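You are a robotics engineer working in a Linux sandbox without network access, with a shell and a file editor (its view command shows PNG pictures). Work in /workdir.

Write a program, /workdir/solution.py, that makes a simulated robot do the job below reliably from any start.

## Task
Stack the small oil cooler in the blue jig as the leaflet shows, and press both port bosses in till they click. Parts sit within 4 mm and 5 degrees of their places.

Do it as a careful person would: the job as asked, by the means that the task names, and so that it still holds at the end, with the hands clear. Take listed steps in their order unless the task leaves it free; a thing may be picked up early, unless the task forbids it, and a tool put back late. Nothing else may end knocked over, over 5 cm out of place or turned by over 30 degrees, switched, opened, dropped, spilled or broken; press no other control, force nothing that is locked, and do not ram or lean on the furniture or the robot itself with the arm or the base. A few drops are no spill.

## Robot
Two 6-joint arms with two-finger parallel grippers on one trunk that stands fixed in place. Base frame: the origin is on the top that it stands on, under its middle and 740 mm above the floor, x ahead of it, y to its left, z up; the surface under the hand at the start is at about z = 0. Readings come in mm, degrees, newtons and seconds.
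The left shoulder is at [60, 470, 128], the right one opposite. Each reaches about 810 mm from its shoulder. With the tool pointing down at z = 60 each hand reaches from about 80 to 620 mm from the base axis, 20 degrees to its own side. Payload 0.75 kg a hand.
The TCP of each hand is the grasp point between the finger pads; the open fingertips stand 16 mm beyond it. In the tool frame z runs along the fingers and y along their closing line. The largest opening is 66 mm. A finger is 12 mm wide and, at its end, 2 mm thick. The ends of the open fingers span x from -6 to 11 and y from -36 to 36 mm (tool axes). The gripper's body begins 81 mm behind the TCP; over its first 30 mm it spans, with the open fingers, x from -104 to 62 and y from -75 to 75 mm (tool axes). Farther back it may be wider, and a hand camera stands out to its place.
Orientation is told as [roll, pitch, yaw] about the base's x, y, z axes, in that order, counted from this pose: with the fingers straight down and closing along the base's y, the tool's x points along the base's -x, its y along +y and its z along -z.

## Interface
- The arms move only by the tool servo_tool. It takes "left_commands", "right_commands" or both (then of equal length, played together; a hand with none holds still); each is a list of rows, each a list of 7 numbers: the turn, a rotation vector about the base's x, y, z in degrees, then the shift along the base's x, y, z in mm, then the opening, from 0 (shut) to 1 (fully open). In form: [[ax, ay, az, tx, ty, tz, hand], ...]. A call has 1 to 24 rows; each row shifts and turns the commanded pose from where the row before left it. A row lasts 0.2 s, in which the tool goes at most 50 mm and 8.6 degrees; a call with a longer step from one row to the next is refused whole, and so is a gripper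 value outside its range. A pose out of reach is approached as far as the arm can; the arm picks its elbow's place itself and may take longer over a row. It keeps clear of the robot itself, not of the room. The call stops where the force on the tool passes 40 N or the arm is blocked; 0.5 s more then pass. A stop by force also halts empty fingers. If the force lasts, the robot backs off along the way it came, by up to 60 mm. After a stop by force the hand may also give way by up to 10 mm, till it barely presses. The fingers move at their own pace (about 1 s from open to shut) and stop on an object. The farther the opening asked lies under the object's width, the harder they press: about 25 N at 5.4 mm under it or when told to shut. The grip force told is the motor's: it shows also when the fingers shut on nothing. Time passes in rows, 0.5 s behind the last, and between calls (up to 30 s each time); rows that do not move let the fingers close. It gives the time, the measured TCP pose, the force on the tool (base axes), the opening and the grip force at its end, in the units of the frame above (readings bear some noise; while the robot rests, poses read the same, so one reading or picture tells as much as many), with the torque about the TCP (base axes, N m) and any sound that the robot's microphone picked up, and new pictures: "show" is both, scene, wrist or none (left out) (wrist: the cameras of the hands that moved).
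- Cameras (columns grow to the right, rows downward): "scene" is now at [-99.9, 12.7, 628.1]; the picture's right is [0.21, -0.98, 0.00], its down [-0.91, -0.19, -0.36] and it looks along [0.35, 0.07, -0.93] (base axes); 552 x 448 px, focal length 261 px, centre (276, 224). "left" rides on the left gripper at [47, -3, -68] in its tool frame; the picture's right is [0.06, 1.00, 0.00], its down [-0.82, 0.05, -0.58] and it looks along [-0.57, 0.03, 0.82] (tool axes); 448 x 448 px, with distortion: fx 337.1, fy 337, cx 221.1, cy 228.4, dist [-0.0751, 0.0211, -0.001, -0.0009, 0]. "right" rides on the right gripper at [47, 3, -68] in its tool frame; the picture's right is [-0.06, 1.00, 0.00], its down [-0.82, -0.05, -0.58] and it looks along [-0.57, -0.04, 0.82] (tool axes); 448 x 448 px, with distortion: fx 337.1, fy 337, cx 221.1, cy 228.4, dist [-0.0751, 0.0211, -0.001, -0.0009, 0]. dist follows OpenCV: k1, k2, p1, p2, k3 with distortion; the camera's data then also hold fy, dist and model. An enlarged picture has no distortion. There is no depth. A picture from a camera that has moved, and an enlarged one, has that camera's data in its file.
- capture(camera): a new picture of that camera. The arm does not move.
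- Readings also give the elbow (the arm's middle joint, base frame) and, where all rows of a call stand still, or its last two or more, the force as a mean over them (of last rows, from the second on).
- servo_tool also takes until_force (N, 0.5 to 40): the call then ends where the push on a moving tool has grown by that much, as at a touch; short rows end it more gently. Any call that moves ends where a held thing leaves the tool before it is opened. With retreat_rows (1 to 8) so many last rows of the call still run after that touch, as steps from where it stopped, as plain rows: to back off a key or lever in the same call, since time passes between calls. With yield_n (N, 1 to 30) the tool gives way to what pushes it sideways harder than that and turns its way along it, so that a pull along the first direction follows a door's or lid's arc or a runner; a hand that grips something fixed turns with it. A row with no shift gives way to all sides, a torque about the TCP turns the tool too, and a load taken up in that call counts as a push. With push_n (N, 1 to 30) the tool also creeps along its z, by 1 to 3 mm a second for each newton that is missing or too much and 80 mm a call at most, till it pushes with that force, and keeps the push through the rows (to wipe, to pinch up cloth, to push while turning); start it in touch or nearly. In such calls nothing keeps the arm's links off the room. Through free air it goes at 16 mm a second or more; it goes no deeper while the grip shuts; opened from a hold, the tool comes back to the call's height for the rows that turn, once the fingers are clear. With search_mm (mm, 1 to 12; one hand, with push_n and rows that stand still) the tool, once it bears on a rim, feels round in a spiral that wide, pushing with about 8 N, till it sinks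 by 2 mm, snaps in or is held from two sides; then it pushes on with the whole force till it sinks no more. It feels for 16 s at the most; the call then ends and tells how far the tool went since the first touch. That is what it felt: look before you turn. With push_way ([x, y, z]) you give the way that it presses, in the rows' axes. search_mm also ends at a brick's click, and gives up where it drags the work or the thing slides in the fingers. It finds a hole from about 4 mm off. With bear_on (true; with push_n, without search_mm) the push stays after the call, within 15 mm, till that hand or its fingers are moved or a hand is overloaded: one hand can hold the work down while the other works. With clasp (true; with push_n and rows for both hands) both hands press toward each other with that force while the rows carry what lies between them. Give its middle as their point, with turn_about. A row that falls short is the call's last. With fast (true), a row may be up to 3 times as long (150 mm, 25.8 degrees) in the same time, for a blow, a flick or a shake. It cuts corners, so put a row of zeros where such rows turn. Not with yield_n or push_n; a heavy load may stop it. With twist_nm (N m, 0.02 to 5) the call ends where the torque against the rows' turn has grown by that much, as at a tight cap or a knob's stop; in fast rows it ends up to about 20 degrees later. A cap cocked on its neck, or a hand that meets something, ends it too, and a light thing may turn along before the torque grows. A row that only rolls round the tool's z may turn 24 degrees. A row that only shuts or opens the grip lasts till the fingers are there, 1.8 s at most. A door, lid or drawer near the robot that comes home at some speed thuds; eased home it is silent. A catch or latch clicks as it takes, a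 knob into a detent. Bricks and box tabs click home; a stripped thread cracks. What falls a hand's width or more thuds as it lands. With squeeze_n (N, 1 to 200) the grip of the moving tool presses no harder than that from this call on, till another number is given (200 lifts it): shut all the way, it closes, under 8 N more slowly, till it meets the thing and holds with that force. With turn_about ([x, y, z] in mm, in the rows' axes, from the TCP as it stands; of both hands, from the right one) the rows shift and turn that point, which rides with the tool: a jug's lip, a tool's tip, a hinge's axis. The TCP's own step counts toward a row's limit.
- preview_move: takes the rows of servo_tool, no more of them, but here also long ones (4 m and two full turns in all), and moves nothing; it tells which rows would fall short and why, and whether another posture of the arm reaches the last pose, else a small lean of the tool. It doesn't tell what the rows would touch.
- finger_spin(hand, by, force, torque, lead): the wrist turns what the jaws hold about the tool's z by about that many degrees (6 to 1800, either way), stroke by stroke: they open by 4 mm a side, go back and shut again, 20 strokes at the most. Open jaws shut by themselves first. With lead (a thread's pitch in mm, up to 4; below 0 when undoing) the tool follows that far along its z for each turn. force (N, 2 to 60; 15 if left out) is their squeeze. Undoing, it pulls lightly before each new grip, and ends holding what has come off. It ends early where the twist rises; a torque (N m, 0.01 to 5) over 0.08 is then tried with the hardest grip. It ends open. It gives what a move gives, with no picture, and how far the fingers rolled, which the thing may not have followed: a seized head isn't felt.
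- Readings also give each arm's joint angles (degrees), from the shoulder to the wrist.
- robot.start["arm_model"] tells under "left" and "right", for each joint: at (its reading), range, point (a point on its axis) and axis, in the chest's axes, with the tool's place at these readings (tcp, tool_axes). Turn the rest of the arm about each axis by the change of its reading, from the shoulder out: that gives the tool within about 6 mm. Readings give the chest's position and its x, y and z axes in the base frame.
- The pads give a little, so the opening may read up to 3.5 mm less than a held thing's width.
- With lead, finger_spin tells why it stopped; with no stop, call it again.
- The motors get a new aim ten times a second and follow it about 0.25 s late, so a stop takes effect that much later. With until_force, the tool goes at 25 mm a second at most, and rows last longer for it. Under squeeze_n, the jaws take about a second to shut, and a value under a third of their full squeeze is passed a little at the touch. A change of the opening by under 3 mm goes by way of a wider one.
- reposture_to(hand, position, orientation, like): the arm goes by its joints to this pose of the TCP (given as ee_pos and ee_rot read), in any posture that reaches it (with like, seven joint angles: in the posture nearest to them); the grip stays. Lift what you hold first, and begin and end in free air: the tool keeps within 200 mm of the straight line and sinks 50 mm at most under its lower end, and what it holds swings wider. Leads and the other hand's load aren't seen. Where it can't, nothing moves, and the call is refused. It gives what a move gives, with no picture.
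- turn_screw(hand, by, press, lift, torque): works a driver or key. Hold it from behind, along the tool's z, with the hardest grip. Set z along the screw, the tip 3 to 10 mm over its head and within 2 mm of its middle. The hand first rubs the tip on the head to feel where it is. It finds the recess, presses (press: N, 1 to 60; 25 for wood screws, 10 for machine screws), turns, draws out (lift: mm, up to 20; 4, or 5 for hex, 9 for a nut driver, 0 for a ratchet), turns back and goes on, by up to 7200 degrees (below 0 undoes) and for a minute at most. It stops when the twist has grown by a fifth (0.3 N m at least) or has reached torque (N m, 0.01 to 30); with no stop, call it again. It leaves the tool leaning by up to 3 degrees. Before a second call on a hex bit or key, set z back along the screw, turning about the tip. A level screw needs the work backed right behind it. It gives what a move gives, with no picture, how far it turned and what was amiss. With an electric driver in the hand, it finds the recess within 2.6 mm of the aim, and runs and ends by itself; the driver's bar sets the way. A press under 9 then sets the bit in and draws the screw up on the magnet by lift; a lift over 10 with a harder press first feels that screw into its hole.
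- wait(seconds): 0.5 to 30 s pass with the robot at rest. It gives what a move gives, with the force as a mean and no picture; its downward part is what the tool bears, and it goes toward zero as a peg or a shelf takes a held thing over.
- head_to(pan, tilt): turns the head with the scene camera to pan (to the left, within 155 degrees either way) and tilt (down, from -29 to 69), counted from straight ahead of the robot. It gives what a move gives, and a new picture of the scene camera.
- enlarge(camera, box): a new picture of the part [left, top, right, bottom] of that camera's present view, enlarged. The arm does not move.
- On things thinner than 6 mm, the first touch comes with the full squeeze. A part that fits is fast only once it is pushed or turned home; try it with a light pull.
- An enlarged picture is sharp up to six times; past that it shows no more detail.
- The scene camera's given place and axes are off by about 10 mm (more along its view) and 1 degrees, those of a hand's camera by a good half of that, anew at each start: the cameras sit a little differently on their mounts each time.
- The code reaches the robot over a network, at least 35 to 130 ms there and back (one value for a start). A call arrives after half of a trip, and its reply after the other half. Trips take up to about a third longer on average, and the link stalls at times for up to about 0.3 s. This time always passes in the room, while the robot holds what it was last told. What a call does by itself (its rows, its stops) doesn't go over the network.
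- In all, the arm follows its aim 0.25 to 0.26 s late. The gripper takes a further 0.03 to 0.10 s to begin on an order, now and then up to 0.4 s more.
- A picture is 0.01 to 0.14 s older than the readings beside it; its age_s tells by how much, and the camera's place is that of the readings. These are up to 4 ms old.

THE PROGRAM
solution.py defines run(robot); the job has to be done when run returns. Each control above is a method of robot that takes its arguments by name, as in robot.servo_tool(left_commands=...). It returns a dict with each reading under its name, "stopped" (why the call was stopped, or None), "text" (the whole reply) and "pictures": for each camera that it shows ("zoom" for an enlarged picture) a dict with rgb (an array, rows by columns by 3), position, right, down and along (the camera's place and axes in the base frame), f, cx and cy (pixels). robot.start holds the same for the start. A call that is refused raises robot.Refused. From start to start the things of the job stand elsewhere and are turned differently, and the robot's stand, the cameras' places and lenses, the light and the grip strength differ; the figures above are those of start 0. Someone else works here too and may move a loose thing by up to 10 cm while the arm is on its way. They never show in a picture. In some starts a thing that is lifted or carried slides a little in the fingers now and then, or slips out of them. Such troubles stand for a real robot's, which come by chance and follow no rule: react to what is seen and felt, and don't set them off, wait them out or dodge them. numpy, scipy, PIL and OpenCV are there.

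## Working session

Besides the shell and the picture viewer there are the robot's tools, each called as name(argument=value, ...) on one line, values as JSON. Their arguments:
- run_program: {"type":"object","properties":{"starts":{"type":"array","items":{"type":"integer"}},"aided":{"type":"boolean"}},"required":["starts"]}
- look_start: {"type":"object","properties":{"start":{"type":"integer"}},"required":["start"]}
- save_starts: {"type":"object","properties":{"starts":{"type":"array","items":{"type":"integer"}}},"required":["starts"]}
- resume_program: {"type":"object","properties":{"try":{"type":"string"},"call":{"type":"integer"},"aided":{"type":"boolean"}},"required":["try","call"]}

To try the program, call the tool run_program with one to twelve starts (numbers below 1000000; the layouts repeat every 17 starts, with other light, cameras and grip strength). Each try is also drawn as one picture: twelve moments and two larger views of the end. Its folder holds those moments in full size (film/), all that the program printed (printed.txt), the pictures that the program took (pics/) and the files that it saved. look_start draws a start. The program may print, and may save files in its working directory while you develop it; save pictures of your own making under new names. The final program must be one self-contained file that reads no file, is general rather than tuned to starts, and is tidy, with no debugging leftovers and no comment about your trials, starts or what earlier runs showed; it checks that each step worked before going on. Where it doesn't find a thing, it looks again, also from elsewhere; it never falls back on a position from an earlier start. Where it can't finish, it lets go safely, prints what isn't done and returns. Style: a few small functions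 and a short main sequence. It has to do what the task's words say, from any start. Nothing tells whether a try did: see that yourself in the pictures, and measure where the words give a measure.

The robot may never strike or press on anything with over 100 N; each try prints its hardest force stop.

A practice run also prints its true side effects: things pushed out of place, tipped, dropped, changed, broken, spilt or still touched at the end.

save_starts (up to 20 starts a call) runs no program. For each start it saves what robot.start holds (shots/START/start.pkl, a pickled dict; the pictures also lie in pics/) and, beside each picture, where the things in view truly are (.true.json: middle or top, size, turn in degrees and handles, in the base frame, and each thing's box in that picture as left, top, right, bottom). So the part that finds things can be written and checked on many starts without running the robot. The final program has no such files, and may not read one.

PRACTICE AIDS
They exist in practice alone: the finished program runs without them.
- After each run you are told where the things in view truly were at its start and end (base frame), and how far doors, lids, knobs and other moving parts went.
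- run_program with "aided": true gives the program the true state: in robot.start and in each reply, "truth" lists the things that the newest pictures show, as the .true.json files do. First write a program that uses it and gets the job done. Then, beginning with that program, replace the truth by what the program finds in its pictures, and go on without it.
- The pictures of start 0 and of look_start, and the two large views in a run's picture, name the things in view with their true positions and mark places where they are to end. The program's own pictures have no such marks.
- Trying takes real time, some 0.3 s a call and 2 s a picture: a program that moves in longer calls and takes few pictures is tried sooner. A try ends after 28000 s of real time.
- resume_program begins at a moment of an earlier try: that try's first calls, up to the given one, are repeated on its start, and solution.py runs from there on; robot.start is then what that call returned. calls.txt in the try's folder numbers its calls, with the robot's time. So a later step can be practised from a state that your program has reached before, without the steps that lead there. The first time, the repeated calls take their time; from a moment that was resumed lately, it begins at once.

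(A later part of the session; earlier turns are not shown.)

```bash
cd /workdir; cat src/c_parts.py src/d_arm.py
```

```text
# ---------------------------------------------------------------- the parts (origin: middle of the underside, x along the row)

class Shape:
    """A part's length, width and height, its outline, the solids that hide things, and the turns to look for."""

    def __init__(self, size, edges, solids=None, turns=range(0, 180, 3)):
        self.size, self.edges, self.turns = np.array(size, float), np.vstack(edges), turns
        self.solids = solids or [block(HERE, size[0] - 0.4, size[1] - 0.4, 0.2, size[2] - 0.2)]
        self.twins = [self]
        self.corners = cloud((-0.5, -0.25, 0, 0.25, 0.5), (-0.5, 0, 0.5), (0, 0.5, 1)) * size

    def outline(self, eye):
        """The edges to look for from a point nearby, in the part's own axes."""
        return self.edges

    def sharpen(self, m, view):
        """Betters a fitted pose by what the outline does not tell."""
        return m


class Fin(Shape):
    """A sheet in sixteen folds; it begins and ends on the side of x that sense names."""

    def __init__(self, sense):
        high, low = np.array([(5 * sense, 18, 80), (-5 * sense, 18, 78.1)])
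        cap = [line(a, a * (1, -1, 1), step=2) for a in (high, low)] + [
            line(high * (1, s, 1), low * (1, s, 1), step=1) for s in (-1, 1)]
        super().__init__((10, 36, 80), cap, [block(HERE, 9.6, 35.4, 0.1, 77.9)])
        self.sense = sense

    def outline(self, eye):
        x = 5 * np.sign(eye[0])
        return np.vstack([self.edges] + [line((x, y, 3), (x, y, 77)) for y in (-17.85, 17.85)])

    def sharpen(self, m, view):
        """Swings the strip about its top till its crests lie on the light lines in the picture."""
        side = np.sign(apply(inv(m), view.camera[:3, 3])[0])
        crests = np.arange(5, 71, 5) + 2.5 * (side != self.sense)
        points = cloud([5 * side], range(-12, 13, 4), (crests + [[0], [-2.5], [2.5]]).ravel())
        angles = np.arange(-4, 4, 0.05)
        swung = [m @ pose(5 * side, 0, 78, ry=angle) @ pose(-5 * side, 0, -78) for angle in angles]
        pixels = view.project(np.array([apply(n, points) for n in swung])).astype("f4")
        light = cv2.remap(view.lab[..., 0] + view.lab[..., 2], pixels, None, cv2.INTER_LINEAR)
        crest, below, above = light.reshape(len(angles), 7, 3, -1).mean(1).transpose(1, 0, 2)
        score = np.tanh((crest - (below + above) / 2) / 20).mean(1)
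        return swung[score.argmax()] if score.max() > 0.4 else m


class Strip(Shape):
    """A tall, thin part with rounded long edges and bevelled ends."""

    def __init__(self, size, edges, radius, bevel):
        length, width, height = size
        super().__init__(size, edges, [block(HERE, length - 0.5, width - 2 * radius - 0.5, 2.5, height - 2.5),
                                       block(HERE, length - 2 * radius - 0.5, width - 0.5, 2.5, height - 2.5)])
        self.radius, self.bevel = radius, bevel

    def outline(self, eye):
        height, middles = self.size[2], np.r_[self.size[:2] / 2 - self.radius, 0]
        rim = np.vstack([rectangle(0, 0, 0, *self.size[:2], ANY, 2, self.radius), circle(0, 0, 0, self.radius, ANY, 16)[1::2]])
        rim[-8:, :3] += np.sign(rim[-8:, 6:9]) * middles
        facing = np.sum(rim[:, 6:9] * (eye - rim[:, :3]), 1)
        bottom, top, shoulder = rim.copy(), rim.copy(), np.array([0, 0, 2.3 * self.bevel])
        bottom[:, :3] += np.where(facing[:, None] < 0.43 * eye[2], shoulder, -self.bevel * rim[:, 6:9])
        top[:, :3] += (0, 0, height) - np.where(facing[:, None] > 0.43 * (height - eye[2]), shoulder, self.bevel * rim[:, 6:9])
        sides = [line(middle + self.radius * out + (0, 0, 3), middle + self.radius * out + (0, 0, height - 3), out)
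                 for middle in cloud((-1, 1), (-1, 1), [0]) * middles
                 for out in unit(np.cross(eye - middle, [(0, 0, 1), (0, 0, -1)])) if (out * middle >= 0).all()]
        return np.vstack([self.edges, bottom[facing > 0], top, *sides])


HERE = np.eye(4)
TUBE_SLOTS, PLATE_SLOTS = (-47.5, -28.5, -9.5, 9.5, 28.5, 47.5), (-64.5, 64.5)
FIN_GAPS, PORTS = (-57, -38, -19, 0, 19, 38, 57), (-48.2, 48.2)
RACK_TUBES, RACK_PLATES, RACK_FINS = (-75, -45, -15, 15, 45, 75), (-105, 105), (-90, -60, -30, 0, 30, 60, 90)
JIG_FLOOR, RACK_FLOOR, SLOT_DEPTH, HEADER_FLOOR = 10.0, 6.0, 22.0, 8.0
STOPS = [(s * 87, 0, 12.5, 40) for s in (-1, 1)] + [(s * 62.7, t * 33.7, 25, 12.5) for s in (-1, 1) for t in (-1, 1)]


def slots(z, tube, width):
    return ([rectangle(x, 0, z, tube, width, DARK, 4) for x in TUBE_SLOTS]
            + [rectangle(x, 0, z, tube - 4, width, DARK, 4) for x in PLATE_SLOTS])


def crate(length, width, height, cue=ANY):
    return [rectangle(0, 0, height, length, width, cue, 4), rectangle(0, 0, 0, length, width, cue, 6),
            uprights(length, width, 0, height, cue, 6)]


JIG = Shape((240, 120, 24),
            [rectangle(0, 0, 9.5, 240, 119.6, GREY, 6), rectangle(0, 0, 1, 240, 119.6, DARK, 8),
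             rectangle(0, -49.1, 10.1, 70.5, 12.3, YELLOW)]
            + [rectangle(x, y, z, a, b, DARK, 6) for x, y, a, b in STOPS for z in (10.1, 22.6)],
            [block(HERE, 239, 119, 1.3, 9)] + [block(pose(x, y), a - 0.3, b - 0.3, 10.2, 22.5) for x, y, a, b in STOPS],
            range(0, 360, 3))
TANK = Shape((160, 54, 30), [rectangle(0, 0, 30, 160, 54, GREY, 4), rectangle(0, 0, 0, 160, 54, ANY, 6),
                             *slots(30, 11.7, 39.5)])
HEADER = Shape((160, 54, 13), [rectangle(0, 0, 13, 160, 54, GREY, 4), rectangle(0, 0, 0, 160, 54, ANY, 6),
                               rectangle(0, 0, 8, 154.2, 48, LIGHT, 6), *slots(8, 9.4, 37.4)],
               [block(HERE, 159.6, 53.6, 0.2, 7.8)] + [block(pose(0, s * 25.7), 159, 2, 0, 12.7) for s in (-1, 1)]
               + [block(pose(s * 78.7), 2, 53, 0, 12.7) for s in (-1, 1)])
COVER = Shape((153.5, 47, 30.5), [rectangle(0, 0, 30.5, 153.5, 47, GREY, 4), *crate(153.5, 47, 30.5)[1:],
                                  *[circle(x, 0, 30.5, 9.6, ANY) for x in PORTS]])
BOSS = Shape((26.5, 26.5, 24), [circle(0, 0, 24, 13.2, GREY), circle(0, 0, 24, 6.4, DARK, 16)],
             [block(pose(rz=turn), 18, 18, 0, 23.8) for turn in (0, 45)], [0])
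TUBE = Strip((8, 36, 116), [rectangle(0, y, 116, 4, 6, DARK, 2.5, 0.8) for y in (-11, -3.65, 3.65, 11)], 3, 1)
PLATE = Strip((4, 36, 116), [rectangle(0, 0, 115.3, 4, 36, ANY, 3, 1)], 0.5, 1)
FIN, TURNED_FIN = Fin(1), Fin(-1)
FIN.twins = TURNED_FIN.twins = [FIN, TURNED_FIN]
TUBE_RACK = Shape((250, 70, 26.5), crate(250, 70, 26.5, DARK))
FIN_RACK = Shape((219.5, 69.5, 27), crate(219.5, 69.5, 27, DARK))
LEAN = pose(rx=-30)
LEAFLET = Shape((426, 160, 261), [moved(pose(y=-80) @ LEAN @ pose(z=151, rx=90), rectangle(0, 0, 0, 426, 302, LIGHT, 6))],
                [block(pose(y=-80) @ LEAN @ pose(y=20.5), 425, 40, 1, 301)], range(-130, -50, 2))


def joined(base, items):
    """A shape with further (shape, pose) standing in it."""
    size = np.r_[base.size[:2], max([base.size[2]] + [m[2, 3] + shape.size[2] for shape, m in items])]
    return Shape(size, [base.edges] + [moved(m, shape.edges) for shape, m in items],
                 base.solids + [s @ inv(m) for shape, m in items for s in shape.solids], base.turns)


def stock(shape, places, z=RACK_FLOOR):
    return [(shape, pose(x, 0, z)) for x in places]


# ---------------------------------------------------------------- an arm with soft, sticky joints

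JOINTS = [0, 1, 3, 4, 5, 6]
FULL_GAP = 66.0
DOWN = np.diag([-1.0, 1, -1, 1])
BAND = np.array([0.13, 1.05, 0.35, 0.14, 0.22, 0.17])       # degrees that friction holds each joint back
SCATTER = np.array([0.04, 0.1, 0.1, 0.07, 0.1, 0.1])        # degrees by which a small step of each joint may miss


class Trouble(Exception):
    """A step that did not work out."""


def between(a, b, share):
    """The pose part of the way from a to b, on a straight line."""
    step = share * offset(a, b)
    m = pose(0, 0, 0, *step[3:]) @ a
    m[:3, 3] = a[:3, 3] + step[:3]
    return m


def offset(a, b):
    """The shift and the turn, in the base's axes, that take pose a to pose b."""
    return np.r_[b[:3, 3] - a[:3, 3], twist(b @ inv(a))[3:]]


class Arm:
    """Moves the true tool, which lies off the read one by a shift and by a bias of the wrist's joints."""

    def __init__(self, robot, side):
        self.robot, self.side = robot, side
        model = robot.start["arm_model"][side]
        chest = frame(robot.start["chest position"], *robot.start["chest axes"])
        self.zero, self.limits = np.array(model["at"])[JOINTS], np.array(model["range"])[JOINTS].T
        self.points = apply(chest, model["point"])[JOINTS]
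        self.axes = unit(np.array(model["axis"])[JOINTS] @ chest[:3, :3].T)
        self.home = chest @ frame(model["tcp"], *model["tool_axes"])
        self.shift, self.bias, self.opening, self.sounds = np.zeros(3), np.zeros(6), FULL_GAP, ""
        self.friction = np.c_[np.zeros(6), BAND]
        self.doubt = np.array([np.diag([0.3, 0.12 * band]) ** 2 for band in BAND])
        self.note(robot.start)
        self.aim = self.forward(self.joints)[0]

    def forward(self, joints):
        """The read pose of the tool, and its shift and turn per degree of each joint."""
        m, axes, points = np.eye(4), [], []
        for axis, point, angle in zip(self.axes, self.points, joints - self.zero):
            axes.append(m[:3, :3] @ axis)
            points.append(apply(m, point))
            turn = pose(0, 0, 0, *(angle * axis))
            turn[:3, 3] = point - turn[:3, :3] @ point
            m = m @ turn
        m = m @ self.home
        return m, np.vstack([np.cross(axes, m[:3, 3] - points).T * DEG, np.transpose(axes)])

    def inverse(self, target, joints):
        for _ in range(20):
            m, jacobian = self.forward(joints)
            step = np.linalg.solve(jacobian, offset(m, target))
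            joints = joints + step * min(1, 25 / max(abs(step).max(), 1e-9))
            if abs(step).max() < 0.02:
                return joints
        raise Trouble(f"the {self.side} arm does not reach")

    def tool_at(self, joints):
        return pose(*self.shift) @ self.forward(joints + self.bias)[0]

    def joints_for(self, target, near=None):
        """The read joint angles that put the true tool at a pose, with the elbow up."""
        if near is None:
            wrist = apply(target, (0, 0, -200)) - self.points[0]
            heading, sense = np.arctan2(wrist[1], wrist[0]) / DEG, np.sign(self.axes[0, 2])
            near = np.array([sense * heading, 0, 80, 0, 90, sense * (heading - yaw_of(target @ DOWN))])
            return (self.joints_for(target, near) + 180) % 360 - 180
        return self.inverse(pose(*-self.shift) @ target, near + self.bias) - self.bias

    @property
    def tool(self):
        return self.tool_at(self.joints)

    def correct(self, seen, truth):
        """Learns that something fixed to the hand, or seen by it, is at truth and not at seen."""
        wanted = truth @ inv(seen) @ self.tool
        for _ in range(3):
            m, jacobian = self.forward(self.joints + self.bias)
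            self.bias = self.bias + np.r_[0, 0, 0, np.linalg.solve(jacobian[3:, 3:], offset(m, wanted)[3:])]
        self.shift = self.shift + offset(self.tool, wanted)[:3]

    def note(self, reply):
        read = pose(*reply[self.side + "_ee_pos"])
        read[:3, :3] = Rotation.from_euler("xyz", reply[self.side + "_ee_rot"], degrees=True).as_matrix()
        self.reply, self.gap = reply, reply[self.side + "_finger_gap"]
        self.joints = self.inverse(read @ DOWN, np.array(reply[self.side + "_joint angles"])[JOINTS])

    def row(self, step):
        return [*map(float, np.roll(step, 3)), float(self.opening / FULL_GAP)]

    def play(self, aims, **options):
        """Sends the motors through these aims; tells whether they ran to the end."""
        rows = []
        for aim in aims:
            step = offset(self.aim, aim)
            parts = int(max(np.linalg.norm(step[:3]) / 49, np.linalg.norm(step[3:]) / 8.5)) + 1
            rows += [self.row(step / parts)] * parts
            self.aim = aim
        for i in range(0, len(rows), 24):
            self.note(self.robot.servo_tool(**{self.side + "_commands": rows[i:i + 24]}, **options))
            self.sounds += str(self.reply.get("heard", ""))
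            if self.reply["stopped"] or "out of reach" in self.reply["text"]:
                self.aim = self.forward(self.joints)[0]
                self.doubt[:, 0, 0] += 0.5
                return False
        return True

    def drive(self, track, free=True):
        """Runs through joint angles, each joint led by its friction, and takes most of the lead off at the end."""
        sag, band = self.friction.T
        before, aims, way, travel = self.joints, [], np.zeros(6), 0
        for joints in track:
            step = joints - before
            turned = np.where(abs(step) > 0.004, np.sign(step), way)
            if not aims and turned[:3].any():
                aims.append(before + sag + band * turned)
            way, before, travel = turned, joints, travel + abs(step).max()
            aims.append(joints + sag + band * way)
        aims += [aims[-1], before + sag + 0.4 * band * way]
        if not self.play([self.forward(aim)[0] for aim in aims]):
            raise Trouble(f"the {self.side} arm did not get there: {self.reply['stopped'] or 'out of reach'}")
        if free:
            self.learn(before - self.joints, way, travel)

    def learn(self, lag, way, travel):
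        """Updates each moved joint's sag and friction from how far it fell short."""
        self.doubt[:, 0, 0] += (SCATTER * min(0.8 + 0.1 * travel, 4)) ** 2
        for j in np.flatnonzero(way):
            row = np.array([1, way[j]])
            gain = self.doubt[j] @ row / (row @ self.doubt[j] @ row + SCATTER[j] ** 2)
            self.friction[j] += gain * np.clip(lag[j], -1, 1)
            self.doubt[j] += np.diag([0, (0.01 * BAND[j]) ** 2]) - np.outer(gain, row @ self.doubt[j])

    def straight(self, target, speed, joints=None):
        """The joint angles, a row apart, along a straight line to a true pose; speed is in mm/s."""
        track = [self.joints if joints is None else joints]
        start = self.tool_at(track[0])
        step = offset(start, target)
        rows = int(5 * max(np.linalg.norm(step[:3]), 5 * np.linalg.norm(step[3:])) / speed) + 1
        for share in np.linspace(0, 1, rows + 1)[1:]:
            track.append(self.joints_for(between(start, target, share), track[-1]))
        return track[1:]

    def follow(self, track, free=True):
        """Drives along a track, easing into its end."""
        last = track[-1] - (track[-2] if len(track) > 1 else self.joints)
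        if abs(last).max() > 0.7:
            track = track[:-1] + [track[-1] - share * last for share in (0.35, 0.1, 0)]
        self.drive(track, free)

    def move(self, target, speed=120, free=True):
        self.follow(self.straight(target, speed), free)

    def settle(self, target, point=(0, 0, 0), allowed=(0.6, 0.6, 1.5, 0.7, 0.7, 0.7), tries=6):
        """Nudges the fewest joints till a point of the tool is within the allowed shift and turn of its place."""
        for _ in range(tries):
            tool, jacobian = self.tool, self.forward(self.joints + self.bias)[1]
            error = offset(tool @ pose(*point), target @ pose(*point)) / allowed
            if abs(error).max() < 1:
                break
            jacobian[:3] += np.cross(jacobian[3:].T * DEG, tool[:3, :3] @ point).T
            jacobian /= np.array(allowed)[:, None]
            steps = [used * (np.linalg.pinv(jacobian * used) @ error) for used in itertools.product((0, 1), repeat=6)]
            self.drive([self.joints + min(steps, key=lambda step: np.sum((error - jacobian @ step) ** 2)
                                          + np.sum((jacobian * SCATTER * (step != 0)) ** 2))])

    def grip(self, opening):
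        self.opening = opening
        self.play([self.aim])
```

```bash
cd /workdir; cat src/e_find.py src/f_hand.py src/g_bench.py src/h_plan.py
```

```text
# ---------------------------------------------------------------- finding things

def level(m, z=0.0):
    return pose(m[0, 3], m[1, 3], z, rz=yaw_of(m))


def locate(shape, guess, views, span, turn, solids=(), spread=(3, 1, 1), cell=1.5, count=2, lifts=(0,)):
    """The best fit (share, pose) of a shape within span (mm) and turn (degrees) of a guess."""
    z = shape.edges[:, 2].mean()
    reach = np.hypot(*abs(shape.edges[:, :2]).max(0))
    step = min(8, 1.5 * cell / reach / DEG)
    turns = step * np.arange(-round(turn / step), round(turn / step) + 1) if len(shape.turns) > 1 else [0]
    fits = []
    for lift in lifts:
        start = pose(z=lift) @ guess
        plan = Plan(views, start[:2, 3], span + reach + np.ptp(shape.edges[:, 2]) + 5, start[2, 3] + z, cell, solids)
        fits += plan.search(shape.edges, start, span, turns, shape.solids, count, 6)
    best = 0.0, guess
    for _, start in sorted(fits, key=lambda fit: -fit[0])[:count + 1]:
        m, share, _ = refine(shape.edges, start, views, solids, shape.solids, (9, 9, *spread, 4), blur=1.6 * cell)
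        best = max(best, (share, m), key=lambda fit: fit[0])
    return best


def scan(shape, views, solids):
    """The likeliest places (share, pose) of a shape anywhere on the table."""
    low = shape.edges[shape.edges[:, 2] < 40]
    reach, found, starts = np.hypot(*shape.size[:2]) / 2, [], []
    for middle in itertools.product((300, 560) if shape is LEAFLET else (40, 300), (-390, -130, 130, 390)):
        plan = Plan(views, middle, 160 + reach, low[:, 2].mean(), 3 if reach > 50 else 1.5, solids)
        found += plan.search(low, pose(*middle), 135, shape.turns, shape.solids, 3, 25)
    for _, m in sorted(found, key=lambda fit: -fit[0]):
        if all(np.linalg.norm(m[:3, 3] - other[:3, 3]) > 22 for other in starts):
            starts.append(m)
    return [locate(shape, m, views, 22, 4, solids, (8, 1.5, 1.5), count=1) for m in starts[:7]]


def overlap(shape, m, other, n):
    """Whether the middle strip of one footprint runs into another footprint."""
    strip = np.outer(np.linspace(-0.4, 0.4, 9), (shape.size[0], 0, 0))
    return (abs(apply(inv(level(n)) @ level(m), strip)[:, :2]) < other.size[:2] / 2).all(1).any()


# ---------------------------------------------------------------- a hand with its camera

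TIP, PAD = np.array([3.0, 0, 16]), np.array([3.0, 0, 11])
BODY = np.vstack([cloud((-20, -7, 7, 20), np.linspace(-76, 76, 9), (-68, -100)),                # rail
                  cloud((30, 40, 51, 62), (-9, 9), (-72, -84, -95)),                            # camera
                  cloud(np.linspace(-108, -50, 6), (-23, 23), (-85, -110, -135)),               # housing opposite it
                  cloud((-35, 35), (-35, 35), (-120, -145, -170, -200, -230))])                 # wrist


def finger_edges(gap):
    """The fingers' outline as their camera sees it, in the tool's axes."""
    edges = []
    for s in (-1, 1):
        near, outer, far = np.array([(8, s * gap / 2, 16), (8, s * (gap / 2 + 1.5), 16), (-1.9, s * gap / 2, 16)])
        edges += [line(outer, outer + (5.15, s * 11.7, -26), (0, s, 1), DARK, 1.5),
                  line(far, far + (-9.45, s * 2.65, -26), (-1, 0, 0), DARK, 1.5), line(near, far, (0, 0, 1), DARK, 1)]
    return np.vstack(edges)


def finger_solids(gap):
    return [np.array([[0, 0, 1, -16.5], [0, 0, -1, -70], [1, 0, 0.3, -13.3], [-1, 0, 0.4, -8.9],
                      [0, -s, 0, gap / 2 - 0.3], [0, s, 0.5, -gap / 2 - 10]]) for s in (-1, 1)]


def body_solids(gap):
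    return ([block(HERE, 46, 156, -102, -66), block(pose(50), 26, 22, -97, -70), block(pose(-64), 92, 50, -137, -83),
             block(HERE, 72, 72, -260, -100)] + [block(pose(y=s * (gap / 2 + 13)), 62, 24, -66, -33) for s in (-1, 1)])


def finger_points(gap):
    g = gap / 2
    return np.vstack([cloud((-2, 8), (-g - 2, g + 2), [16]), cloud((-12, 0, 14), (-g - 14, -g - 2, g + 2, g + 14), [-10]),
                      cloud((-30, -15, 0, 15, 30), (-g - 23, -g - 3, g + 3, g + 23), (-35, -55))])


class Hand(Arm):
    """An arm with its camera's pose in the tool (eye) and the thing that it holds, at the pose hold in the tool."""

    def __init__(self, robot, side):
        super().__init__(robot, side)
        self.lens = robot.start["pictures"][side]
        self.eye = inv(self.tool) @ View(self.lens).camera
        self.thing, self.hold, self.place, self.fixes = None, None, None, {}

    @property
    def load(self):
        """The pose of the held thing."""
        return self.tool @ self.hold

    def view(self, points=None):
        """A picture of the hand's camera, enlarged to some points if these are given."""
        camera = self.tool @ self.eye
        if points is None:
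            return View(self.robot.capture(camera=self.side)["pictures"][self.side], camera)
        box = View(self.lens, camera).box(points)
        return View(self.robot.enlarge(camera=self.side, box=box)["pictures"]["zoom"], camera)

    def solids(self, whole=False):
        """The fingers, or the whole gripper, as things that hide others."""
        gap, back = self.gap + (2 if self.thing else 0), inv(self.tool)
        return [s @ back for s in finger_solids(gap) + (body_solids(gap) if whole else [])]

    def find_fingers(self):
        """Measures where the camera sits on the gripper, from the open fingers in its picture."""
        view, edges = self.view(), finger_edges(self.gap)
        view.camera = self.eye
        fits = [refine(edges, pose(*start), [view], spread=(8, 8, 8, 0.3, 0.3, 0.3), prior=HERE, blur=3)
                for start in cloud((-6, 0, 6), (-6, 0, 6), (-6, 6))]
        m, share, _ = max(fits, key=lambda found: found[1])
        if share > 0.75:
            self.eye = inv(m) @ self.eye
        return share > 0.75

    def work_at(self, place):
        """Takes up the corrections that were last found at this place; tells whether there are any."""
        self.fixes[self.place] = self.shift, self.bias
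        self.place = place
        self.shift, self.bias = self.fixes.get(place, (self.shift, self.bias))
        return place in self.fixes

    def outside(self):
        """Points on the gripper and on what it holds, in the tool's axes."""
        if not self.thing:
            return np.vstack([BODY, finger_points(self.opening)])
        return np.vstack([BODY, finger_points(self.gap), apply(self.hold, self.thing.shape.corners)])


# ---------------------------------------------------------------- the bench as the head camera sees it

BASES = np.array([(60, -470), (60, 470)])
ROBOT = ([block(HERE, 60, 60, 0, 900), block(HERE, 105, 105, 0, 30)]
         + [block(pose(*base), a, a, 0, z) for base in BASES for a, z in ((190, 12), (130, 160))])


class Thing:
    """A part with its last known pose; one that stands in a rack or in the jig keeps its pose within that."""

    def __init__(self, name, shape, local=None, rack=None):
        self.name, self.shape, self.local, self.rack = name, shape, local, rack

    @property
    def pose(self):
        return self.rack.pose @ self.local if self.rack else self.local

    def lay(self, m, rack=None):
        self.local, self.rack = inv(rack.pose) @ m if rack else m, rack

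    def solids(self):
        return [s @ inv(self.pose) for s in self.shape.solids]

    def outline(self, view):
        return moved(self.pose, self.shape.outline(apply(inv(self.pose), view.camera[:3, 3])))


class Bench:
    def __init__(self, robot):
        self.robot, self.levelling = robot, HERE
        self.jig, self.leaflet = Thing("jig", JIG), Thing("leaflet", LEAFLET)
        self.tank, self.header, self.cover = Thing("lower tank", TANK), Thing("header plate", HEADER), Thing("upper tank", COVER)
        self.bosses = [Thing(f"boss {i}", BOSS) for i in (1, 2)]
        self.racks = [Thing("tube rack", TUBE_RACK), Thing("fin rack", FIN_RACK)]
        self.tubes, self.plates, self.fins = (
            [Thing(f"{name} {i + 1}", shape, pose(x, 0, RACK_FLOOR), rack) for i, x in enumerate(places)]
            for name, shape, places, rack in (("tube", TUBE, RACK_TUBES, self.racks[0]),
                                              ("side plate", PLATE, RACK_PLATES, self.racks[0]),
                                              ("fin strip", FIN, RACK_FINS, self.racks[1])))
        self.loose = [self.tank, self.header, self.cover, *self.bosses]
        self.things = [self.jig, self.leaflet, *self.loose, *self.racks, *self.tubes, *self.plates, *self.fins]
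        self.whole = None

    def known(self, but=()):
        """The things that stand at a known place, without some and what stands in those."""
        return [t for t in self.things if (t.rack or t).local is not None and t not in but and t.rack not in but]

    def solids(self, *but):
        return [s for t in self.known(but) for s in t.solids()]

    def group(self, thing):
        """A thing and what stands in it."""
        return [thing] + [t for t in self.things if t.rack is thing]

    def outline(self, thing):
        """The shape of a thing together with what stands in it."""
        items = [(t.shape, t.local) for t in self.group(thing)[1:]]
        return joined(thing.shape, items) if items else thing.shape

    def fit_group(self, thing, view, solids, about, spread):
        """Fits a thing with all in it, as moving with the pose about; gives what fit gives."""
        group = self.group(thing)
        edges = moved(inv(about), np.vstack([t.outline(view) for t in group]))
        return fit(edges, about, view, solids + self.solids(thing), [s @ about for t in group for s in t.solids()], spread)

    def levelled(self, picture):
        view = View(picture)
        view.camera = self.levelling @ view.camera
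        return view

    def zoom(self, points):
        return self.levelled(self.robot.enlarge(camera="scene", box=self.whole.box(points))["pictures"]["zoom"])

    def zoom_on(self, shape, m, margin=15):
        return self.zoom(apply(m, shape.corners + margin * np.sign(shape.corners - (0, 0, 1))))

    def overview(self):
        self.whole = self.levelled(self.robot.head_to(pan=0, tilt=69)["pictures"]["scene"])
        return [self.zoom(cloud((-110, 440), ys, [20])) for ys in ((-20, 490), (-490, 20))] + [self.whole]

    def find(self, things, views):
        """Looks for the things all over the table; the best fits take their places first."""
        shapes = {thing: self.outline(thing) for thing in things}
        fits = {shape: scan(shape, views, self.solids(*things)) for shape in set(shapes.values())}
        for thing in things:
            thing.local = None
        for share, m, thing in sorted([(*fit, t) for t in things for fit in fits[shapes[t]]], key=lambda fit: -fit[0]):
            if thing.local is None and share > (0.45 if thing in self.racks else 0.7) and not any(
                    overlap(thing.shape, m, t.shape, t.pose) or overlap(t.shape, t.pose, thing.shape, m)
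                    for t in self.known([self.leaflet])):
                thing.lay(on_table(m, thing.shape, views[0].camera[:3, 3]))
        return [thing for thing in things if thing.local is None]

    def survey(self):
        """Finds the jig, levels the camera by it, and finds all else; gives what is missing."""
        views = self.overview()
        share, m = max(scan(JIG, views, []), key=lambda fit: fit[0])
        if share < 0.6:
            return [self.jig]
        close = self.zoom(apply(m, JIG.corners * 1.1))
        m = refine(JIG.edges, m, [close], own=JIG.solids, spread=(20, 20, 20, 1, 1, 5), prior=level(m, m[2, 3]))[0]
        change = level(m) @ inv(m)
        self.levelling = change @ self.levelling
        for view in views:
            view.camera = change @ view.camera
        self.jig.lay(level(m))
        return [thing for group in ([self.leaflet], self.loose, self.racks) for thing in self.find(group, views)]


def on_table(m, shape, eye):
    """Slides a fitted pose along the line of sight down onto the table."""
    z = shape.edges[:, 2].mean()
    point = apply(m, (0, 0, z))
    return pose(*(eye + (point - eye) * (z - eye[2]) / (point[2] - eye[2]))[:2], rz=yaw_of(m))


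# ---------------------------------------------------------------- choosing grasps and routes

# Where the pads may take each part, (along its length, height); the first is the best.
GRIPS = {TANK: [(0, 17), (-22, 17), (22, 17)], HEADER: [(0, 9), (-22, 9), (22, 9)], COVER: [(0, 18), (-18, 18), (18, 18)],
         BOSS: [(0, 19)], TUBE: [(0, 76), (0, 91), (0, 106)], PLATE: [(0, 76), (0, 91), (0, 106)], FIN: [(0, 73)],
         TURNED_FIN: [(0, 73)]}
PITCHES = (0, 10, 20, 30, 40, -10, -20)
CARRY = 145.0


def clearance(points, obstacles):
    planes = np.array(obstacles)
    return (planes[..., :3] @ points.T + planes[..., 3:]).max(1).min()


def leeway(hand, joints):
    """Degrees to the nearest joint limit; a stretched elbow and a straight wrist count as limits."""
    return min((joints - hand.limits[0]).min(), (hand.limits[1] - joints).min(), joints[2] - 32, joints[4] - 15)


def posture(hand, tool):
    """The joint angles for a pose, or None where it is not well in reach."""
    try:
        joints = hand.joints_for(tool)
    except Trouble:
        return None
    return joints if leeway(hand, joints) > 6 else None


def sweep(stops, step):
    """Postures at even steps from the first of some through the others."""
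    return [q for a, b in zip(stops, stops[1:])
            for q in np.linspace(a, b, int(abs((b - a) / (1, 1, 1.3, 1.8, 1.8, 1.8)).max() / step) + 2)[1:]]


def robot_allows(hand, postures):
    """Asks the robot whether it would go through these postures without meeting itself."""
    aims = [hand.aim] + [hand.forward(q)[0] for q in postures]
    rows = [hand.row(offset(a, b)) for a, b in zip(aims, aims[1:])]
    return "would fall short" not in hand.robot.preview_move(**{hand.side + "_commands": rows})["text"]


def routes(bench, hand, start, goal):
    """Ways from one posture to another, those first that keep hand and load clear of everything."""
    side = np.sign(hand.points[0, 1])
    over = [posture(hand, raised(hand.tool_at(q), 70)) for q in (start, goal)]
    vias = [[]] + [[q] for q in over if q is not None] + [[q for q in over if q is not None]]
    for x, y, z in ((220, 260, 310), (120, 230, 290), (280, 380, 330)):
        via = posture(hand, pose(x, side * y, z) @ DOWN)
        vias.append([np.r_[via[:3], (start + goal)[3] / 2, via[4], (start + goal)[5] / 2]])
    points, obstacles = hand.outside(), ROBOT + bench.solids()

    def cost(stops):
        track = sweep(stops, 2.5)
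        room = np.array([clearance(apply(hand.tool_at(q), points), obstacles) for q in track])
        return 0.15 * len(track) + 2 * (10 - room.min()).clip(0) + 0.1 * (30 - room).clip(0).sum()

    return sorted([[start, *via, goal] for via in vias], key=cost)


def travel(bench, hand, tool):
    """Takes the hand through free air to a pose."""
    for stops in routes(bench, hand, hand.joints, hand.joints_for(tool)):
        track = sweep(stops, 4.0)
        if robot_allows(hand, track[::-1][::len(track) // 20 + 1][::-1]):
            return hand.follow([hand.joints + 0.4 * (track[0] - hand.joints)] + track)
    raise Trouble(f"the {hand.side} arm has no way there")


def opening_for(shape):
    return min(FULL_GAP, shape.size[1] + 18)


def stations(hand, shape, place, grasp, height, obstacles):
    """For each turn in which the part looks the same at this place: (cost, turn, posture above, posture there)."""
    found = []
    for turn in range(0, 360, 20 if shape is BOSS else 180):
        tool = place @ pose(rz=turn) @ grasp
        body, fingers = (clearance(apply(tool, points), obstacles) for points in (BODY, finger_points(opening_for(shape))))
        low = posture(hand, tool) if body > 7 and fingers > 2 and apply(tool, BODY)[:, 2].min() > 15 else None
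        high = posture(hand, raised(tool, height - place[2, 3])) if low is not None else None
        if high is not None:
            tight = max(0, 20 - min(leeway(hand, low), leeway(hand, high))) + max(0, low[2] - 145)
            found.append((max(0, 25 - body) + 2 * max(0, 12 - fingers) + tight + abs(low[5]) / 30, turn, high, low))
    return sorted(found, key=lambda station: station[0])[:4]


def choose(bench, hands, things, seat):
    """Picks one of some like parts, and the hand and the grasp by which it gets to a seat.

    Gives these, the part's turn in the seat, and a height from which it can come down there.
    """
    shape, near = things[0].shape, [t for t in bench.group(bench.jig) if t not in things]
    height = max([t.pose[2, 3] + t.shape.size[2] for t in near] + [seat[2, 3]]) + 18
    ways = []
    for hand, pitch, (rank, (x, z)) in itertools.product(hands, PITCHES, enumerate(GRIPS[shape])):
        grasp = pose(x, 0, z, ry=-pitch) @ DOWN @ pose(*-PAD)
        ends = stations(hand, shape, seat, grasp, height, ROBOT + bench.solids())
        for thing in things if ends else []:
            starts = stations(hand, shape, thing.pose, grasp, CARRY, ROBOT + bench.solids(thing))
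            cost = abs(pitch - 4) * 0.6 + 4 * rank + 5 * (hand.place is None)
            ways += [(cost + a[0] + b[0], thing, hand, grasp, a, b) for a in starts for b in ends]
    for _, thing, hand, grasp, (_, turn, *start), (_, end_turn, *end) in sorted(ways, key=lambda way: way[0])[:80]:
        tool = hand.tool_at(start[1])
        around = [posture(hand, pose(x, y, -8) @ tool) for x, y in ((14, 0), (0, 14), (-14, 0), (0, -14))]
        if all(q is not None for q in around) and robot_allows(
                hand, sweep([hand.joints, start[0]], 30) + around + sweep([start[1], start[0], *end], 30)):
            thing.local = thing.local @ pose(rz=turn)
            return thing, hand, grasp, end_turn, height
    raise Trouble(f"no hand can take the {things[0].name} to its place")
```

```bash
cd /workdir; cat src/i_act.py src/j_main.py src/x_dbg.py src/x_res.py; cat fits.py tmp/off.py tmp/pl.py tmp/lay.py tmp/k.py
```

```text
# ---------------------------------------------------------------- looking, picking and placing

SLIPS = (2, 1, 2.3, 1, 5, 9), (4, 1, 5, 1, 3, 3)      # how far a part may turn, or slide, in the fingers


def park(bench, hand):
    hand.opening = FULL_GAP
    travel(bench, hand, pose(320, hand.points[0, 1], 260, ry=15) @ DOWN)
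    hand.work_at(None)


def stand_back(bench, hand):
    """Takes the hand out of the head camera's view of the jig."""
    roll = hand.joints[5]
    joints = hand.joints_for(pose(240, 0.68 * hand.points[0, 1], 280) @ DOWN)
    travel(bench, hand, hand.tool_at(np.r_[joints[:5], roll]))


def go_and_see(bench, hand, thing, yaw):
    """Takes the hand to where its camera sees the whole of a thing, and fits the thing's pose."""
    shape = bench.outline(thing)
    middle = apply(thing.pose, (0, 0, shape.edges[:, 2].mean()))
    for turn, pitch, distance in itertools.product((0, 35, -35, 180), (-10, 0, -25, 15, -40), (2.3, 2.9)):
        sight = hand.eye[:3, 3] + (distance + shape.size[0] / 400) * (TIP - hand.eye[:3, 3])
        tool = pose(*middle, rz=yaw + turn) @ pose(ry=-pitch) @ DOWN @ pose(*-sight)
        joints = posture(hand, tool)
        if (joints is not None and clearance(apply(tool, hand.outside()), ROBOT + bench.solids()) > 25
                and robot_allows(hand, sweep([hand.joints, joints], 30))):
            travel(bench, hand, tool)
            return locate(shape, thing.pose, [hand.view()], 30, 7, hand.solids() + bench.solids(thing), (8, 3, 3),
                          lifts=(-12, 0, 12))
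    raise Trouble(f"no view of the {thing.name}")


def accept(hand, thing, share, seen):
    """Takes over the pose in which the hand's camera has seen a thing on the table."""
    if share < (0.35 if thing.shape in (TUBE_RACK, FIN_RACK) else 0.5):
        raise Trouble(f"the {thing.name} is not where it was")
    hand.correct(seen, level(seen))
    thing.lay(level(seen))


def learn_jig(bench, hand):
    """Ties the hand's readings to the jig's place."""
    hand.work_at(bench.jig)
    yaw = yaw_of(bench.jig.pose @ pose(rz=0 if (bench.jig.pose[1, 0] < 0) == (hand.side == "left") else 180))
    share, seen = go_and_see(bench, hand, bench.jig, yaw)
    if share < 0.4:
        raise Trouble(f"the {hand.side} hand does not see the jig")
    hand.correct(seen, bench.jig.pose)


def slide_out(bench, thing):
    """The shortest slide that frees a part which lies close in at an arm's base."""
    def cost(shift):
        corners = apply(thing.pose, thing.shape.corners) + shift
        near = np.linalg.norm(corners[:, None, :2] - BASES, axis=2).min()
        return np.linalg.norm(shift) + 5 * max(0, 128 - near) + 5 * max(0, 6 - clearance(corners, bench.solids(thing)))

    return np.zeros(3) if thing.rack else min(cloud(range(-48, 49, 8), range(-48, 49, 8), [0]), key=cost)


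def pick(bench, hand, thing, grasp):
    base = thing.rack or thing
    hand.opening = FULL_GAP
    if not hand.work_at(base):
        accept(hand, base, *go_and_see(bench, hand, base, yaw_of(thing.pose)))
    depth = thing.shape.size[2] - apply(grasp, TIP)[2]
    travel(bench, hand, raised(thing.pose @ grasp, depth + 45))
    hand.move(raised(thing.pose @ grasp, depth + 18))
    about = raised(thing.pose, thing.shape.size[2])
    seen, share, _ = bench.fit_group(base, hand.view(), hand.solids(), about, (5, 5, 3, 1, 1, 2))
    accept(hand, base, share, seen @ inv(about) @ base.pose)
    tool, slide = thing.pose @ grasp, slide_out(bench, thing)
    hand.opening = opening_for(thing.shape)
    hand.move(raised(tool, depth + 6), 60)
    hand.settle(raised(tool, depth + 6), TIP, (1.5, 1.5, 4, 1, 1, 1))
    hand.move(tool, 60)
    hand.settle(tool, TIP, (1, 1, 1.2, 0.8, 0.8, 0.8))
    before = thing.pose
    hand.grip(0)
    dbg(hand, 'gripped')
    if abs(hand.gap - thing.shape.size[1] + 1) > 4:
        raise Trouble(f"the fingers missed the {thing.name}")
    hand.thing, hand.hold = thing, inv(hand.tool) @ before
    thing.lay(None)
    if slide.any():
        hand.move(pose(*slide[:2], 2) @ hand.tool, 40, free=False)
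    track = hand.straight(raised(hand.tool, 28), 50)
    hand.follow(track + hand.straight(raised(hand.tool, CARRY - before[2, 3]), 150, track[-1]))
    dbg(hand, 'lifted')


def see_held(bench, hand, view, *spreads):
    """Measures how the part sits in the fingers, by wider searches where the first fits badly; gives the covariance."""
    thing, pads = hand.thing, pose(*apply(inv(hand.hold), PAD))
    guess, eye, solids = hand.load @ pads, apply(inv(hand.load), view.camera[:3, 3]), hand.solids() + bench.solids()
    best, doubt = 0.35, covariance(spreads[0])
    for spread, shape in itertools.product(spreads, thing.shape.twins):
        if best < 0.75:
            m, share, left = fit(moved(inv(pads), shape.outline(eye)), guess, view, solids, [s @ pads for s in shape.solids], spread)
            if share > best + 0.06:
                best, doubt, thing.shape = share, left, shape
                hand.hold = inv(hand.tool) @ shape.sharpen(m @ inv(pads), view)
    lever = np.eye(6)
    lever[:3, 3:] = np.cross(np.eye(3), pads[:3, 3]) * DEG
    return lever @ doubt @ lever.T


def close_view(hand):
    """The hand's picture, enlarged to the held part and what is next to it."""
    shape = hand.thing.shape
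    return hand.view(apply(hand.load, shape.corners + (24, 10, 0) * np.sign(shape.corners)))


def measure(bench, hand, spread, slips=()):
    """Finds where the held part is over the jig, by the hand's camera and then by the head's."""
    view = hand.view()
    folded = isinstance(hand.thing.shape, Fin)
    doubt = see_held(bench, hand, close_view(hand) if folded else view, (1, 0.5, 1, 0.5, 1, 0.5), *slips)
    shape, load = hand.thing.shape, hand.load
    seen, share, rest = bench.fit_group(bench.jig, view, hand.solids() + [s @ inv(load) for s in shape.solids], load, spread)
    if share > 0.35:
        hand.correct(seen, load)
    if folded:
        return
    doubt += (rest if share > 0.35 else covariance(spread)) + covariance((0.4, 0.4, 0.4, 0.2, 0.2, 0.2))
    load, view = hand.load, bench.zoom_on(shape, hand.load)
    seen, share, _ = fit(shape.outline(apply(inv(load), view.camera[:3, 3])), load, view,
                         hand.solids(True) + bench.solids(), shape.solids, doubt)
    if share > 0.45:
        hand.correct(load, seen)


def align(bench, hand, goal, allowed):
    """Brings the held part to a pose, measuring anew till it is seen there."""
    allowed = np.array(allowed)
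    for _ in range(4):
        hand.settle(goal @ inv(hand.hold), hand.hold[:3, 3], 0.75 * allowed)
        measure(bench, hand, (1.2, 1.2, 1, 0.4, 0.4, 0.4))
        dbg(hand, 'hover', goal)
        if abs(offset(hand.load, goal) / allowed).max() < 1:
            break


def lower(hand, seat, height, speed):
    """Lowers the held part to a height over its seat; gives the height that it has got to."""
    hand.move(raised(seat, height) @ inv(hand.hold), speed, free=False)
    dbg(hand, f'lowered {height}', seat)
    return (hand.load - seat)[2, 3]


def place(bench, hand, seat, entry, height, drop=0):
    thing = hand.thing
    see_held(bench, hand, close_view(hand), (2, 1, 2, 1, 2.5, 1))
    hand.work_at(bench.jig)
    above = raised(seat, height - seat[2, 3])
    travel(bench, hand, above @ inv(hand.hold))
    see_held(bench, hand, close_view(hand), (1, 0.5, 1, 0.5, 1, 0.5), *SLIPS)
    hand.settle(above @ inv(hand.hold), hand.hold[:3, 3], (2.5, 2.5, 4, 2, 2, 2))
    for attempt in range(4):
        hand.move(raised(seat, entry + 14) @ inv(hand.hold))
        measure(bench, hand, (4, 4, 3, 1.2, 1.2, 1.5), SLIPS if attempt else ())
        dbg(hand, 'first', raised(seat, entry + 14))
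        hand.move(raised(seat, entry + 4) @ inv(hand.hold), 60)
        align(bench, hand, raised(seat, entry + 4), (1, 1, 2, 0.9, 0.9, 1.2))
        if any(lower(hand, seat, entry - depth, 25) < max(entry - 4, 2) for depth in (8, 14)):
            break
    else:
        raise Trouble(f"the {thing.name} does not go in")
    lower(hand, seat, drop or -2, 50)
    hand.grip(opening_for(thing.shape))
    hand.thing = None
    thing.lay(seat, bench.jig)
    hand.move(raised(hand.tool, seat[2, 3] + max(thing.shape.size[2], entry) + 20 - apply(hand.tool, TIP)[2]), 80)


def check(bench, hand, thing):
    stand_back(bench, hand)
    seat = thing.pose
    share, seen = locate(thing.shape, seat, [bench.zoom_on(thing.shape, seat)], 8, 2, bench.solids(thing), (0.5, 0.5, 0.5), 0.7)
    note(thing.name, 'placed', round(share, 2), twist(inv(seat) @ seen))
    if thing.shape in (TANK, HEADER, COVER) and share > 0.6:
        thing.lay(level(seen, seat[2, 3]), bench.jig)


def fit_in(bench, hands, things, seat, entry, drop=0):
    things = sorted([t for t in things if t.rack is not bench.jig], key=lambda t: t.pose[1, 3])
    thing, hand, grasp, turn, height = choose(bench, hands, things[::max(1, len(things) - 1)], raised(seat, drop))
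    note('==', thing.name, hand.side, -twist(grasp @ DOWN)[4].round(), apply(grasp, PAD), turn, height)
    for other in hands:
        if other is not hand and other.place:
            park(bench, other)
    if bench.jig not in hand.fixes and hand.place is not bench.jig:
        learn_jig(bench, hand)
    pick(bench, hand, thing, grasp)
    place(bench, hand, seat @ pose(rz=turn), entry, height, drop)
    check(bench, hand, thing)


def steps(bench):
    """The leaflet's steps: (parts to take from, seat, height of the seat's mouth, height to let go at)."""
    yield [bench.tank], raised(bench.jig.pose, JIG_FLOOR), 16, 0
    tank = bench.tank.pose if bench.tank.pose[1, 0] > 0 else bench.tank.pose @ pose(rz=180)
    for things, places in ((bench.tubes, TUBE_SLOTS), (bench.plates, PLATE_SLOTS)):
        for x in places:
            yield things, tank @ pose(x, 0, 30 - SLOT_DEPTH), SLOT_DEPTH, 0
    for x in FIN_GAPS[::-1]:
        yield bench.fins, tank @ pose(x, 0, 30), 94, 28
    yield [bench.header], tank @ pose(z=110), 14, 0
    yield [bench.cover], raised(bench.header.pose, HEADER_FLOOR), 5, 0


def prepare(robot):
    bench, hands = Bench(robot), [Hand(robot, side) for side in ("left", "right")]
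    for hand in hands:
        park(bench, hand)
        note(hand.find_fingers())
    note([t.name for t in bench.survey()])
    return bench, hands


def run(robot):
    bench, hands = prepare(robot)
    for i, step in enumerate(steps(bench)):
        checkpoint(bench, hands, i)
        fit_in(bench, hands, *step)

# ---- development only
import sys,os,pickle,time,traceback,io; sys.path.insert(0,'/workdir')
from explib import Log
np.set_printoptions(precision=1,suppress=True,linewidth=200)
_log=open('log.txt','w'); _n=[0]; _rb=[None]
def note(*a):
    print(len(_rb[0].log)-1 if _rb[0] else '',*a,file=_log,flush=True)
def dbg(hand,tag,want=None):
    r=hand.reply; s=hand.side
    note(tag,'t',r['time'],'gap',hand.gap,'F',r[s+'_wrist_force'],*(() if want is None else ('err',twist(inv(want)@hand.load))),'fix',hand.shift,hand.bias[3:],hand.sounds)
os.makedirs('fits',exist_ok=True); os.makedirs('state',exist_ok=True)
_refine,_locate,_scan,_fit=refine,locate,scan,fit; _depth=[0]
def _save(kind,edges,guess,m,share,views,solids,own,extra,sd=''):
    _n[0]+=1; v=views[0]; who=sys._getframe(2).f_code.co_name
    note(f'  fit{_n[0]:03d}',who,round(share,2),twist(inv(guess)@m),sd)
    pickle.dump(dict(kind=kind,who=who,edges=np.float32(edges),guess=guess,m=m,share=share,solids=np.float32(solids),own=own,extra=extra,png=cv2.imencode('.jpg',v.rgb,[cv2.IMWRITE_JPEG_QUALITY,98,cv2.IMWRITE_JPEG_SAMPLING_FACTOR,cv2.IMWRITE_JPEG_SAMPLING_FACTOR_444])[1],camera=v.camera,focal=v.focal,centre=v.centre,dist=v.dist),open(f'fits/{_n[0]:03d}.pkl','wb'))
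def refine(edges,guess,views,solids=(),own=(),*a,**k):
    r=_refine(edges,guess,views,solids,own,*a,**k)
    if not _depth[0] and sys._getframe(1).f_code.co_name not in('<listcomp>','find_fingers'): _save('refine',edges,guess,r[0],r[1],views,solids,own,(a,k))
    return r
def fit(edges,guess,view,solids,own,spread):
    _depth[0]+=1; r=_fit(edges,guess,view,solids,own,spread); _depth[0]-=1
    if not _depth[0]: _save('fit',edges,guess,r[0],r[1],[view],solids,own,spread,np.sqrt(np.diag(r[2])))
    return r
def locate(shape,guess,views,span,turn,solids=(),*a,**k):
    _depth[0]+=1; r=_locate(shape,guess,views,span,turn,solids,*a,**k); _depth[0]-=1
    if not _depth[0]: _save('locate',shape.edges,guess,r[1],r[0],views,solids,shape.solids,(span,turn,a,k))
    return r
def scan(*a,**k):
    _depth[0]+=1; r=_scan(*a,**k); _depth[0]-=1; note('scan',a[0].size,[round(float(s),2) for s in np.sort([s for s,m in r])[::-1][:3]]); return r
def _named(): return {k:v for k,v in globals().items() if isinstance(v,Shape) or k in('Bench','Hand','Thing','View')}
class _P(pickle.Pickler):
    def persistent_id(s,o):
        if o is _rb[0]: return 'robot'
        if isinstance(o,(Shape,type)):
            for k,v in s.names.items():
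                if v is o: return k
class _U(pickle.Unpickler):
    def persistent_load(s,k): return _rb[0] if k=='robot' else globals()[k]
def checkpoint(bench,hands,tag):
    bench.whole.lab=bench.whole.slopes=None
    p=_P(open(f'state/{tag}.pkl','wb')); p.names=_named(); p.dump((bench,hands)); note('checkpoint',tag)
def restore(run,tag): return _U(open(f'/workdir/runs/{run}/state/{tag}.pkl','rb')).load()
_run=run
def run(robot):
    _rb[0]=rb=Log(robot); rb.note=note; t=time.process_time()
    try: _run(rb)
    except Exception: note(traceback.format_exc()); print(traceback.format_exc()[-300:])
    note('cpu',round(time.process_time()-t)); rb.save()

def run(robot):
    bench, hands = restore(RUN, FIRST)
    for h in hands:
        if not hasattr(h,'lens'): h.lens=robot.capture(camera=h.side)['pictures'][h.side]
    for i, step in enumerate(steps(bench)):
        if i < FIRST: continue
        if i == LAST: break
        checkpoint(bench, hands, i)
        fit_in(bench, hands, *step)
import sys
from dev import *
globals().update(load('a_geom','b_vision'))
from mont import mont
def getfit(run,n):
    d=pickle.load(open(glob.glob(f'runs/{run}*/fits/{n:03d}.pkl')[0] if '/' not in run else f'{run}/fits/{n:03d}.pkl','rb'))
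    v=View(dict(rgb=cv2.imdecode(d['png'],1),f=d['focal'][0],fy=d['focal'][1],cx=d['centre'][0]+.5,cy=d['centre'][1]+.5,dist=d['dist']),d['camera']); d['view']=v; d['solids']=list(np.float64(d['solids'])); return d
def show(d,s=1.0,m=None,edges=None,raw=False):
    m=d['m'] if m is None else m; v=d['view']; e=d['edges'] if edges is None else edges
    im=draw(v,moved(m,e)[:0 if raw else None],d['solids']+[x@inv(m) for x in d['own']],s)
    return im
if __name__=='__main__':
    raw='raw' in sys.argv; a=[x for x in sys.argv[1:] if x!='raw']; run='runs/'+a[0]; cols=int(a[1]); s=float(a[2]); ims=[]
    for n in a[3:]:
        if ':' in n: run,n=n.split(':'); run='runs/'+run
        for k in range(int(n.split('-')[0]),int(n.split('-')[-1])+1):
            d=getfit(run,k); im=show(d,s,raw=raw); cv2.putText(im,f"{k} {d['who']} {d['share']:.2f}",(4,16),0,.5,(0,255,255),1); ims.append(im)
    mont(ims,'tmp/a.png',cols)
import sys; sys.path.insert(0,'/workdir')
import pickle,glob,numpy as np
np.set_printoptions(precision=1,suppress=True,linewidth=200)
src=''.join(open(p).read() for p in sorted(glob.glob('/workdir/src/[a-w]_*.py')))
exec(compile(src,'sol','exec'),globals())
class RB:
    def preview_move(s,**k): return {'text':'ok'}
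_rb=RB()
class _U(pickle.Unpickler):
    def persistent_load(s,k): return _rb if k=='robot' else globals()[k]
def restore(run,tag): return _U(open(f'/workdir/runs/{run}/state/{tag}.pkl','rb')).load()
def note(*a): print(*a)
def dbg(*a): pass
exec(open('/workdir/tmp/lay.py').read())
import time
def allsteps(b):
    yield from steps(b)
    for x in PORTS: yield b.bosses, b.cover.pose@pose(x,0,30.5-10), 10, 0
for n in [int(a) for a in sys.argv[1:]] or range(17):
    b,hands=layout(n); out=[]; t=time.time()
    for things,seat,entry,drop in allsteps(b):
        things = sorted([t for t in things if t.rack is not b.jig], key=lambda t: t.pose[1, 3])
        try:
            thing, hand, grasp, turn, height = choose(b, hands, things[::max(1, len(things) - 1)], raised(seat, drop))
            g=apply(grasp,PAD)
            out.append(f"{thing.name[:2]}{hand.side[0].upper()}{-twist(grasp @ DOWN)[4]:.0f}"+(f"z{g[2]:.0f}" if thing.shape in(TUBE,PLATE) and g[2]>77 else '')+(f"x{g[0]:.0f}" if abs(g[0])>1 else ''))
            for h in hands: h.place=b.jig if h is hand else None
        except Trouble as e: thing=things[0]; turn=0; out.append(f'**{thing.name}**')
        thing.lay(seat@pose(rz=turn),b.jig)
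    print(n,round(time.time()-t),*out,flush=True)
exec(open('/workdir/tmp/off.py').read())
SV=pickle.load(open('/workdir/tmp/sv.pkl','rb'))
def layout(n):
    st=pickle.load(open(f'/workdir/shots/{n}/start.pkl','rb'))
    rb=RB(); rb.start=st
    b=Bench(rb); hands=[Hand(rb,s) for s in('left','right')]
    r=SV[n]
    for t,k in ((b.jig,'jig'),(b.tank,'tank'),(b.header,'head'),(b.cover,'cover'),(b.bosses[0],'b1'),(b.bosses[1],'b2'),(b.racks[0],'rack'),(b.racks[1],'fins')): t.lay(level(r[k]))
    j=b.jig.pose; b.leaflet.lay(level(j)@pose(0,LEAFY.get(n,315)))
    return b,hands
LEAFY={}
if __name__=='__main__' and 'show' in sys.argv:
  for n in range(17):
    b,h=layout(n)
    print(n,*[f"{t.name.split()[0]}({t.pose[0,3]:.0f},{t.pose[1,3]:.0f},{yaw_of(t.pose):.0f})" for t in [b.jig,*b.loose,*b.racks]])
  for run in ('017_start8','017_start2','017_start14','017_start15'):
    b,h=restore(run,0); print(run,twist(inv(b.jig.pose)@b.leaflet.pose),twist(b.leaflet.pose))
import sys; sys.path.insert(0,'/workdir')
import pickle,cv2,glob,os
from mont import mont
ims=[]
for n in sys.argv[3:]:
    d=pickle.load(open(f'runs/{os.environ.get("R","019_start8")}/keep/{n}.pkl','rb')); im=d['rgb'][:,:,::-1].copy(); cv2.putText(im,n,(4,16),0,.5,(0,255,255),1); ims.append(im)
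mont(ims,'tmp/a.png',int(sys.argv[1]),float(sys.argv[2]))
```

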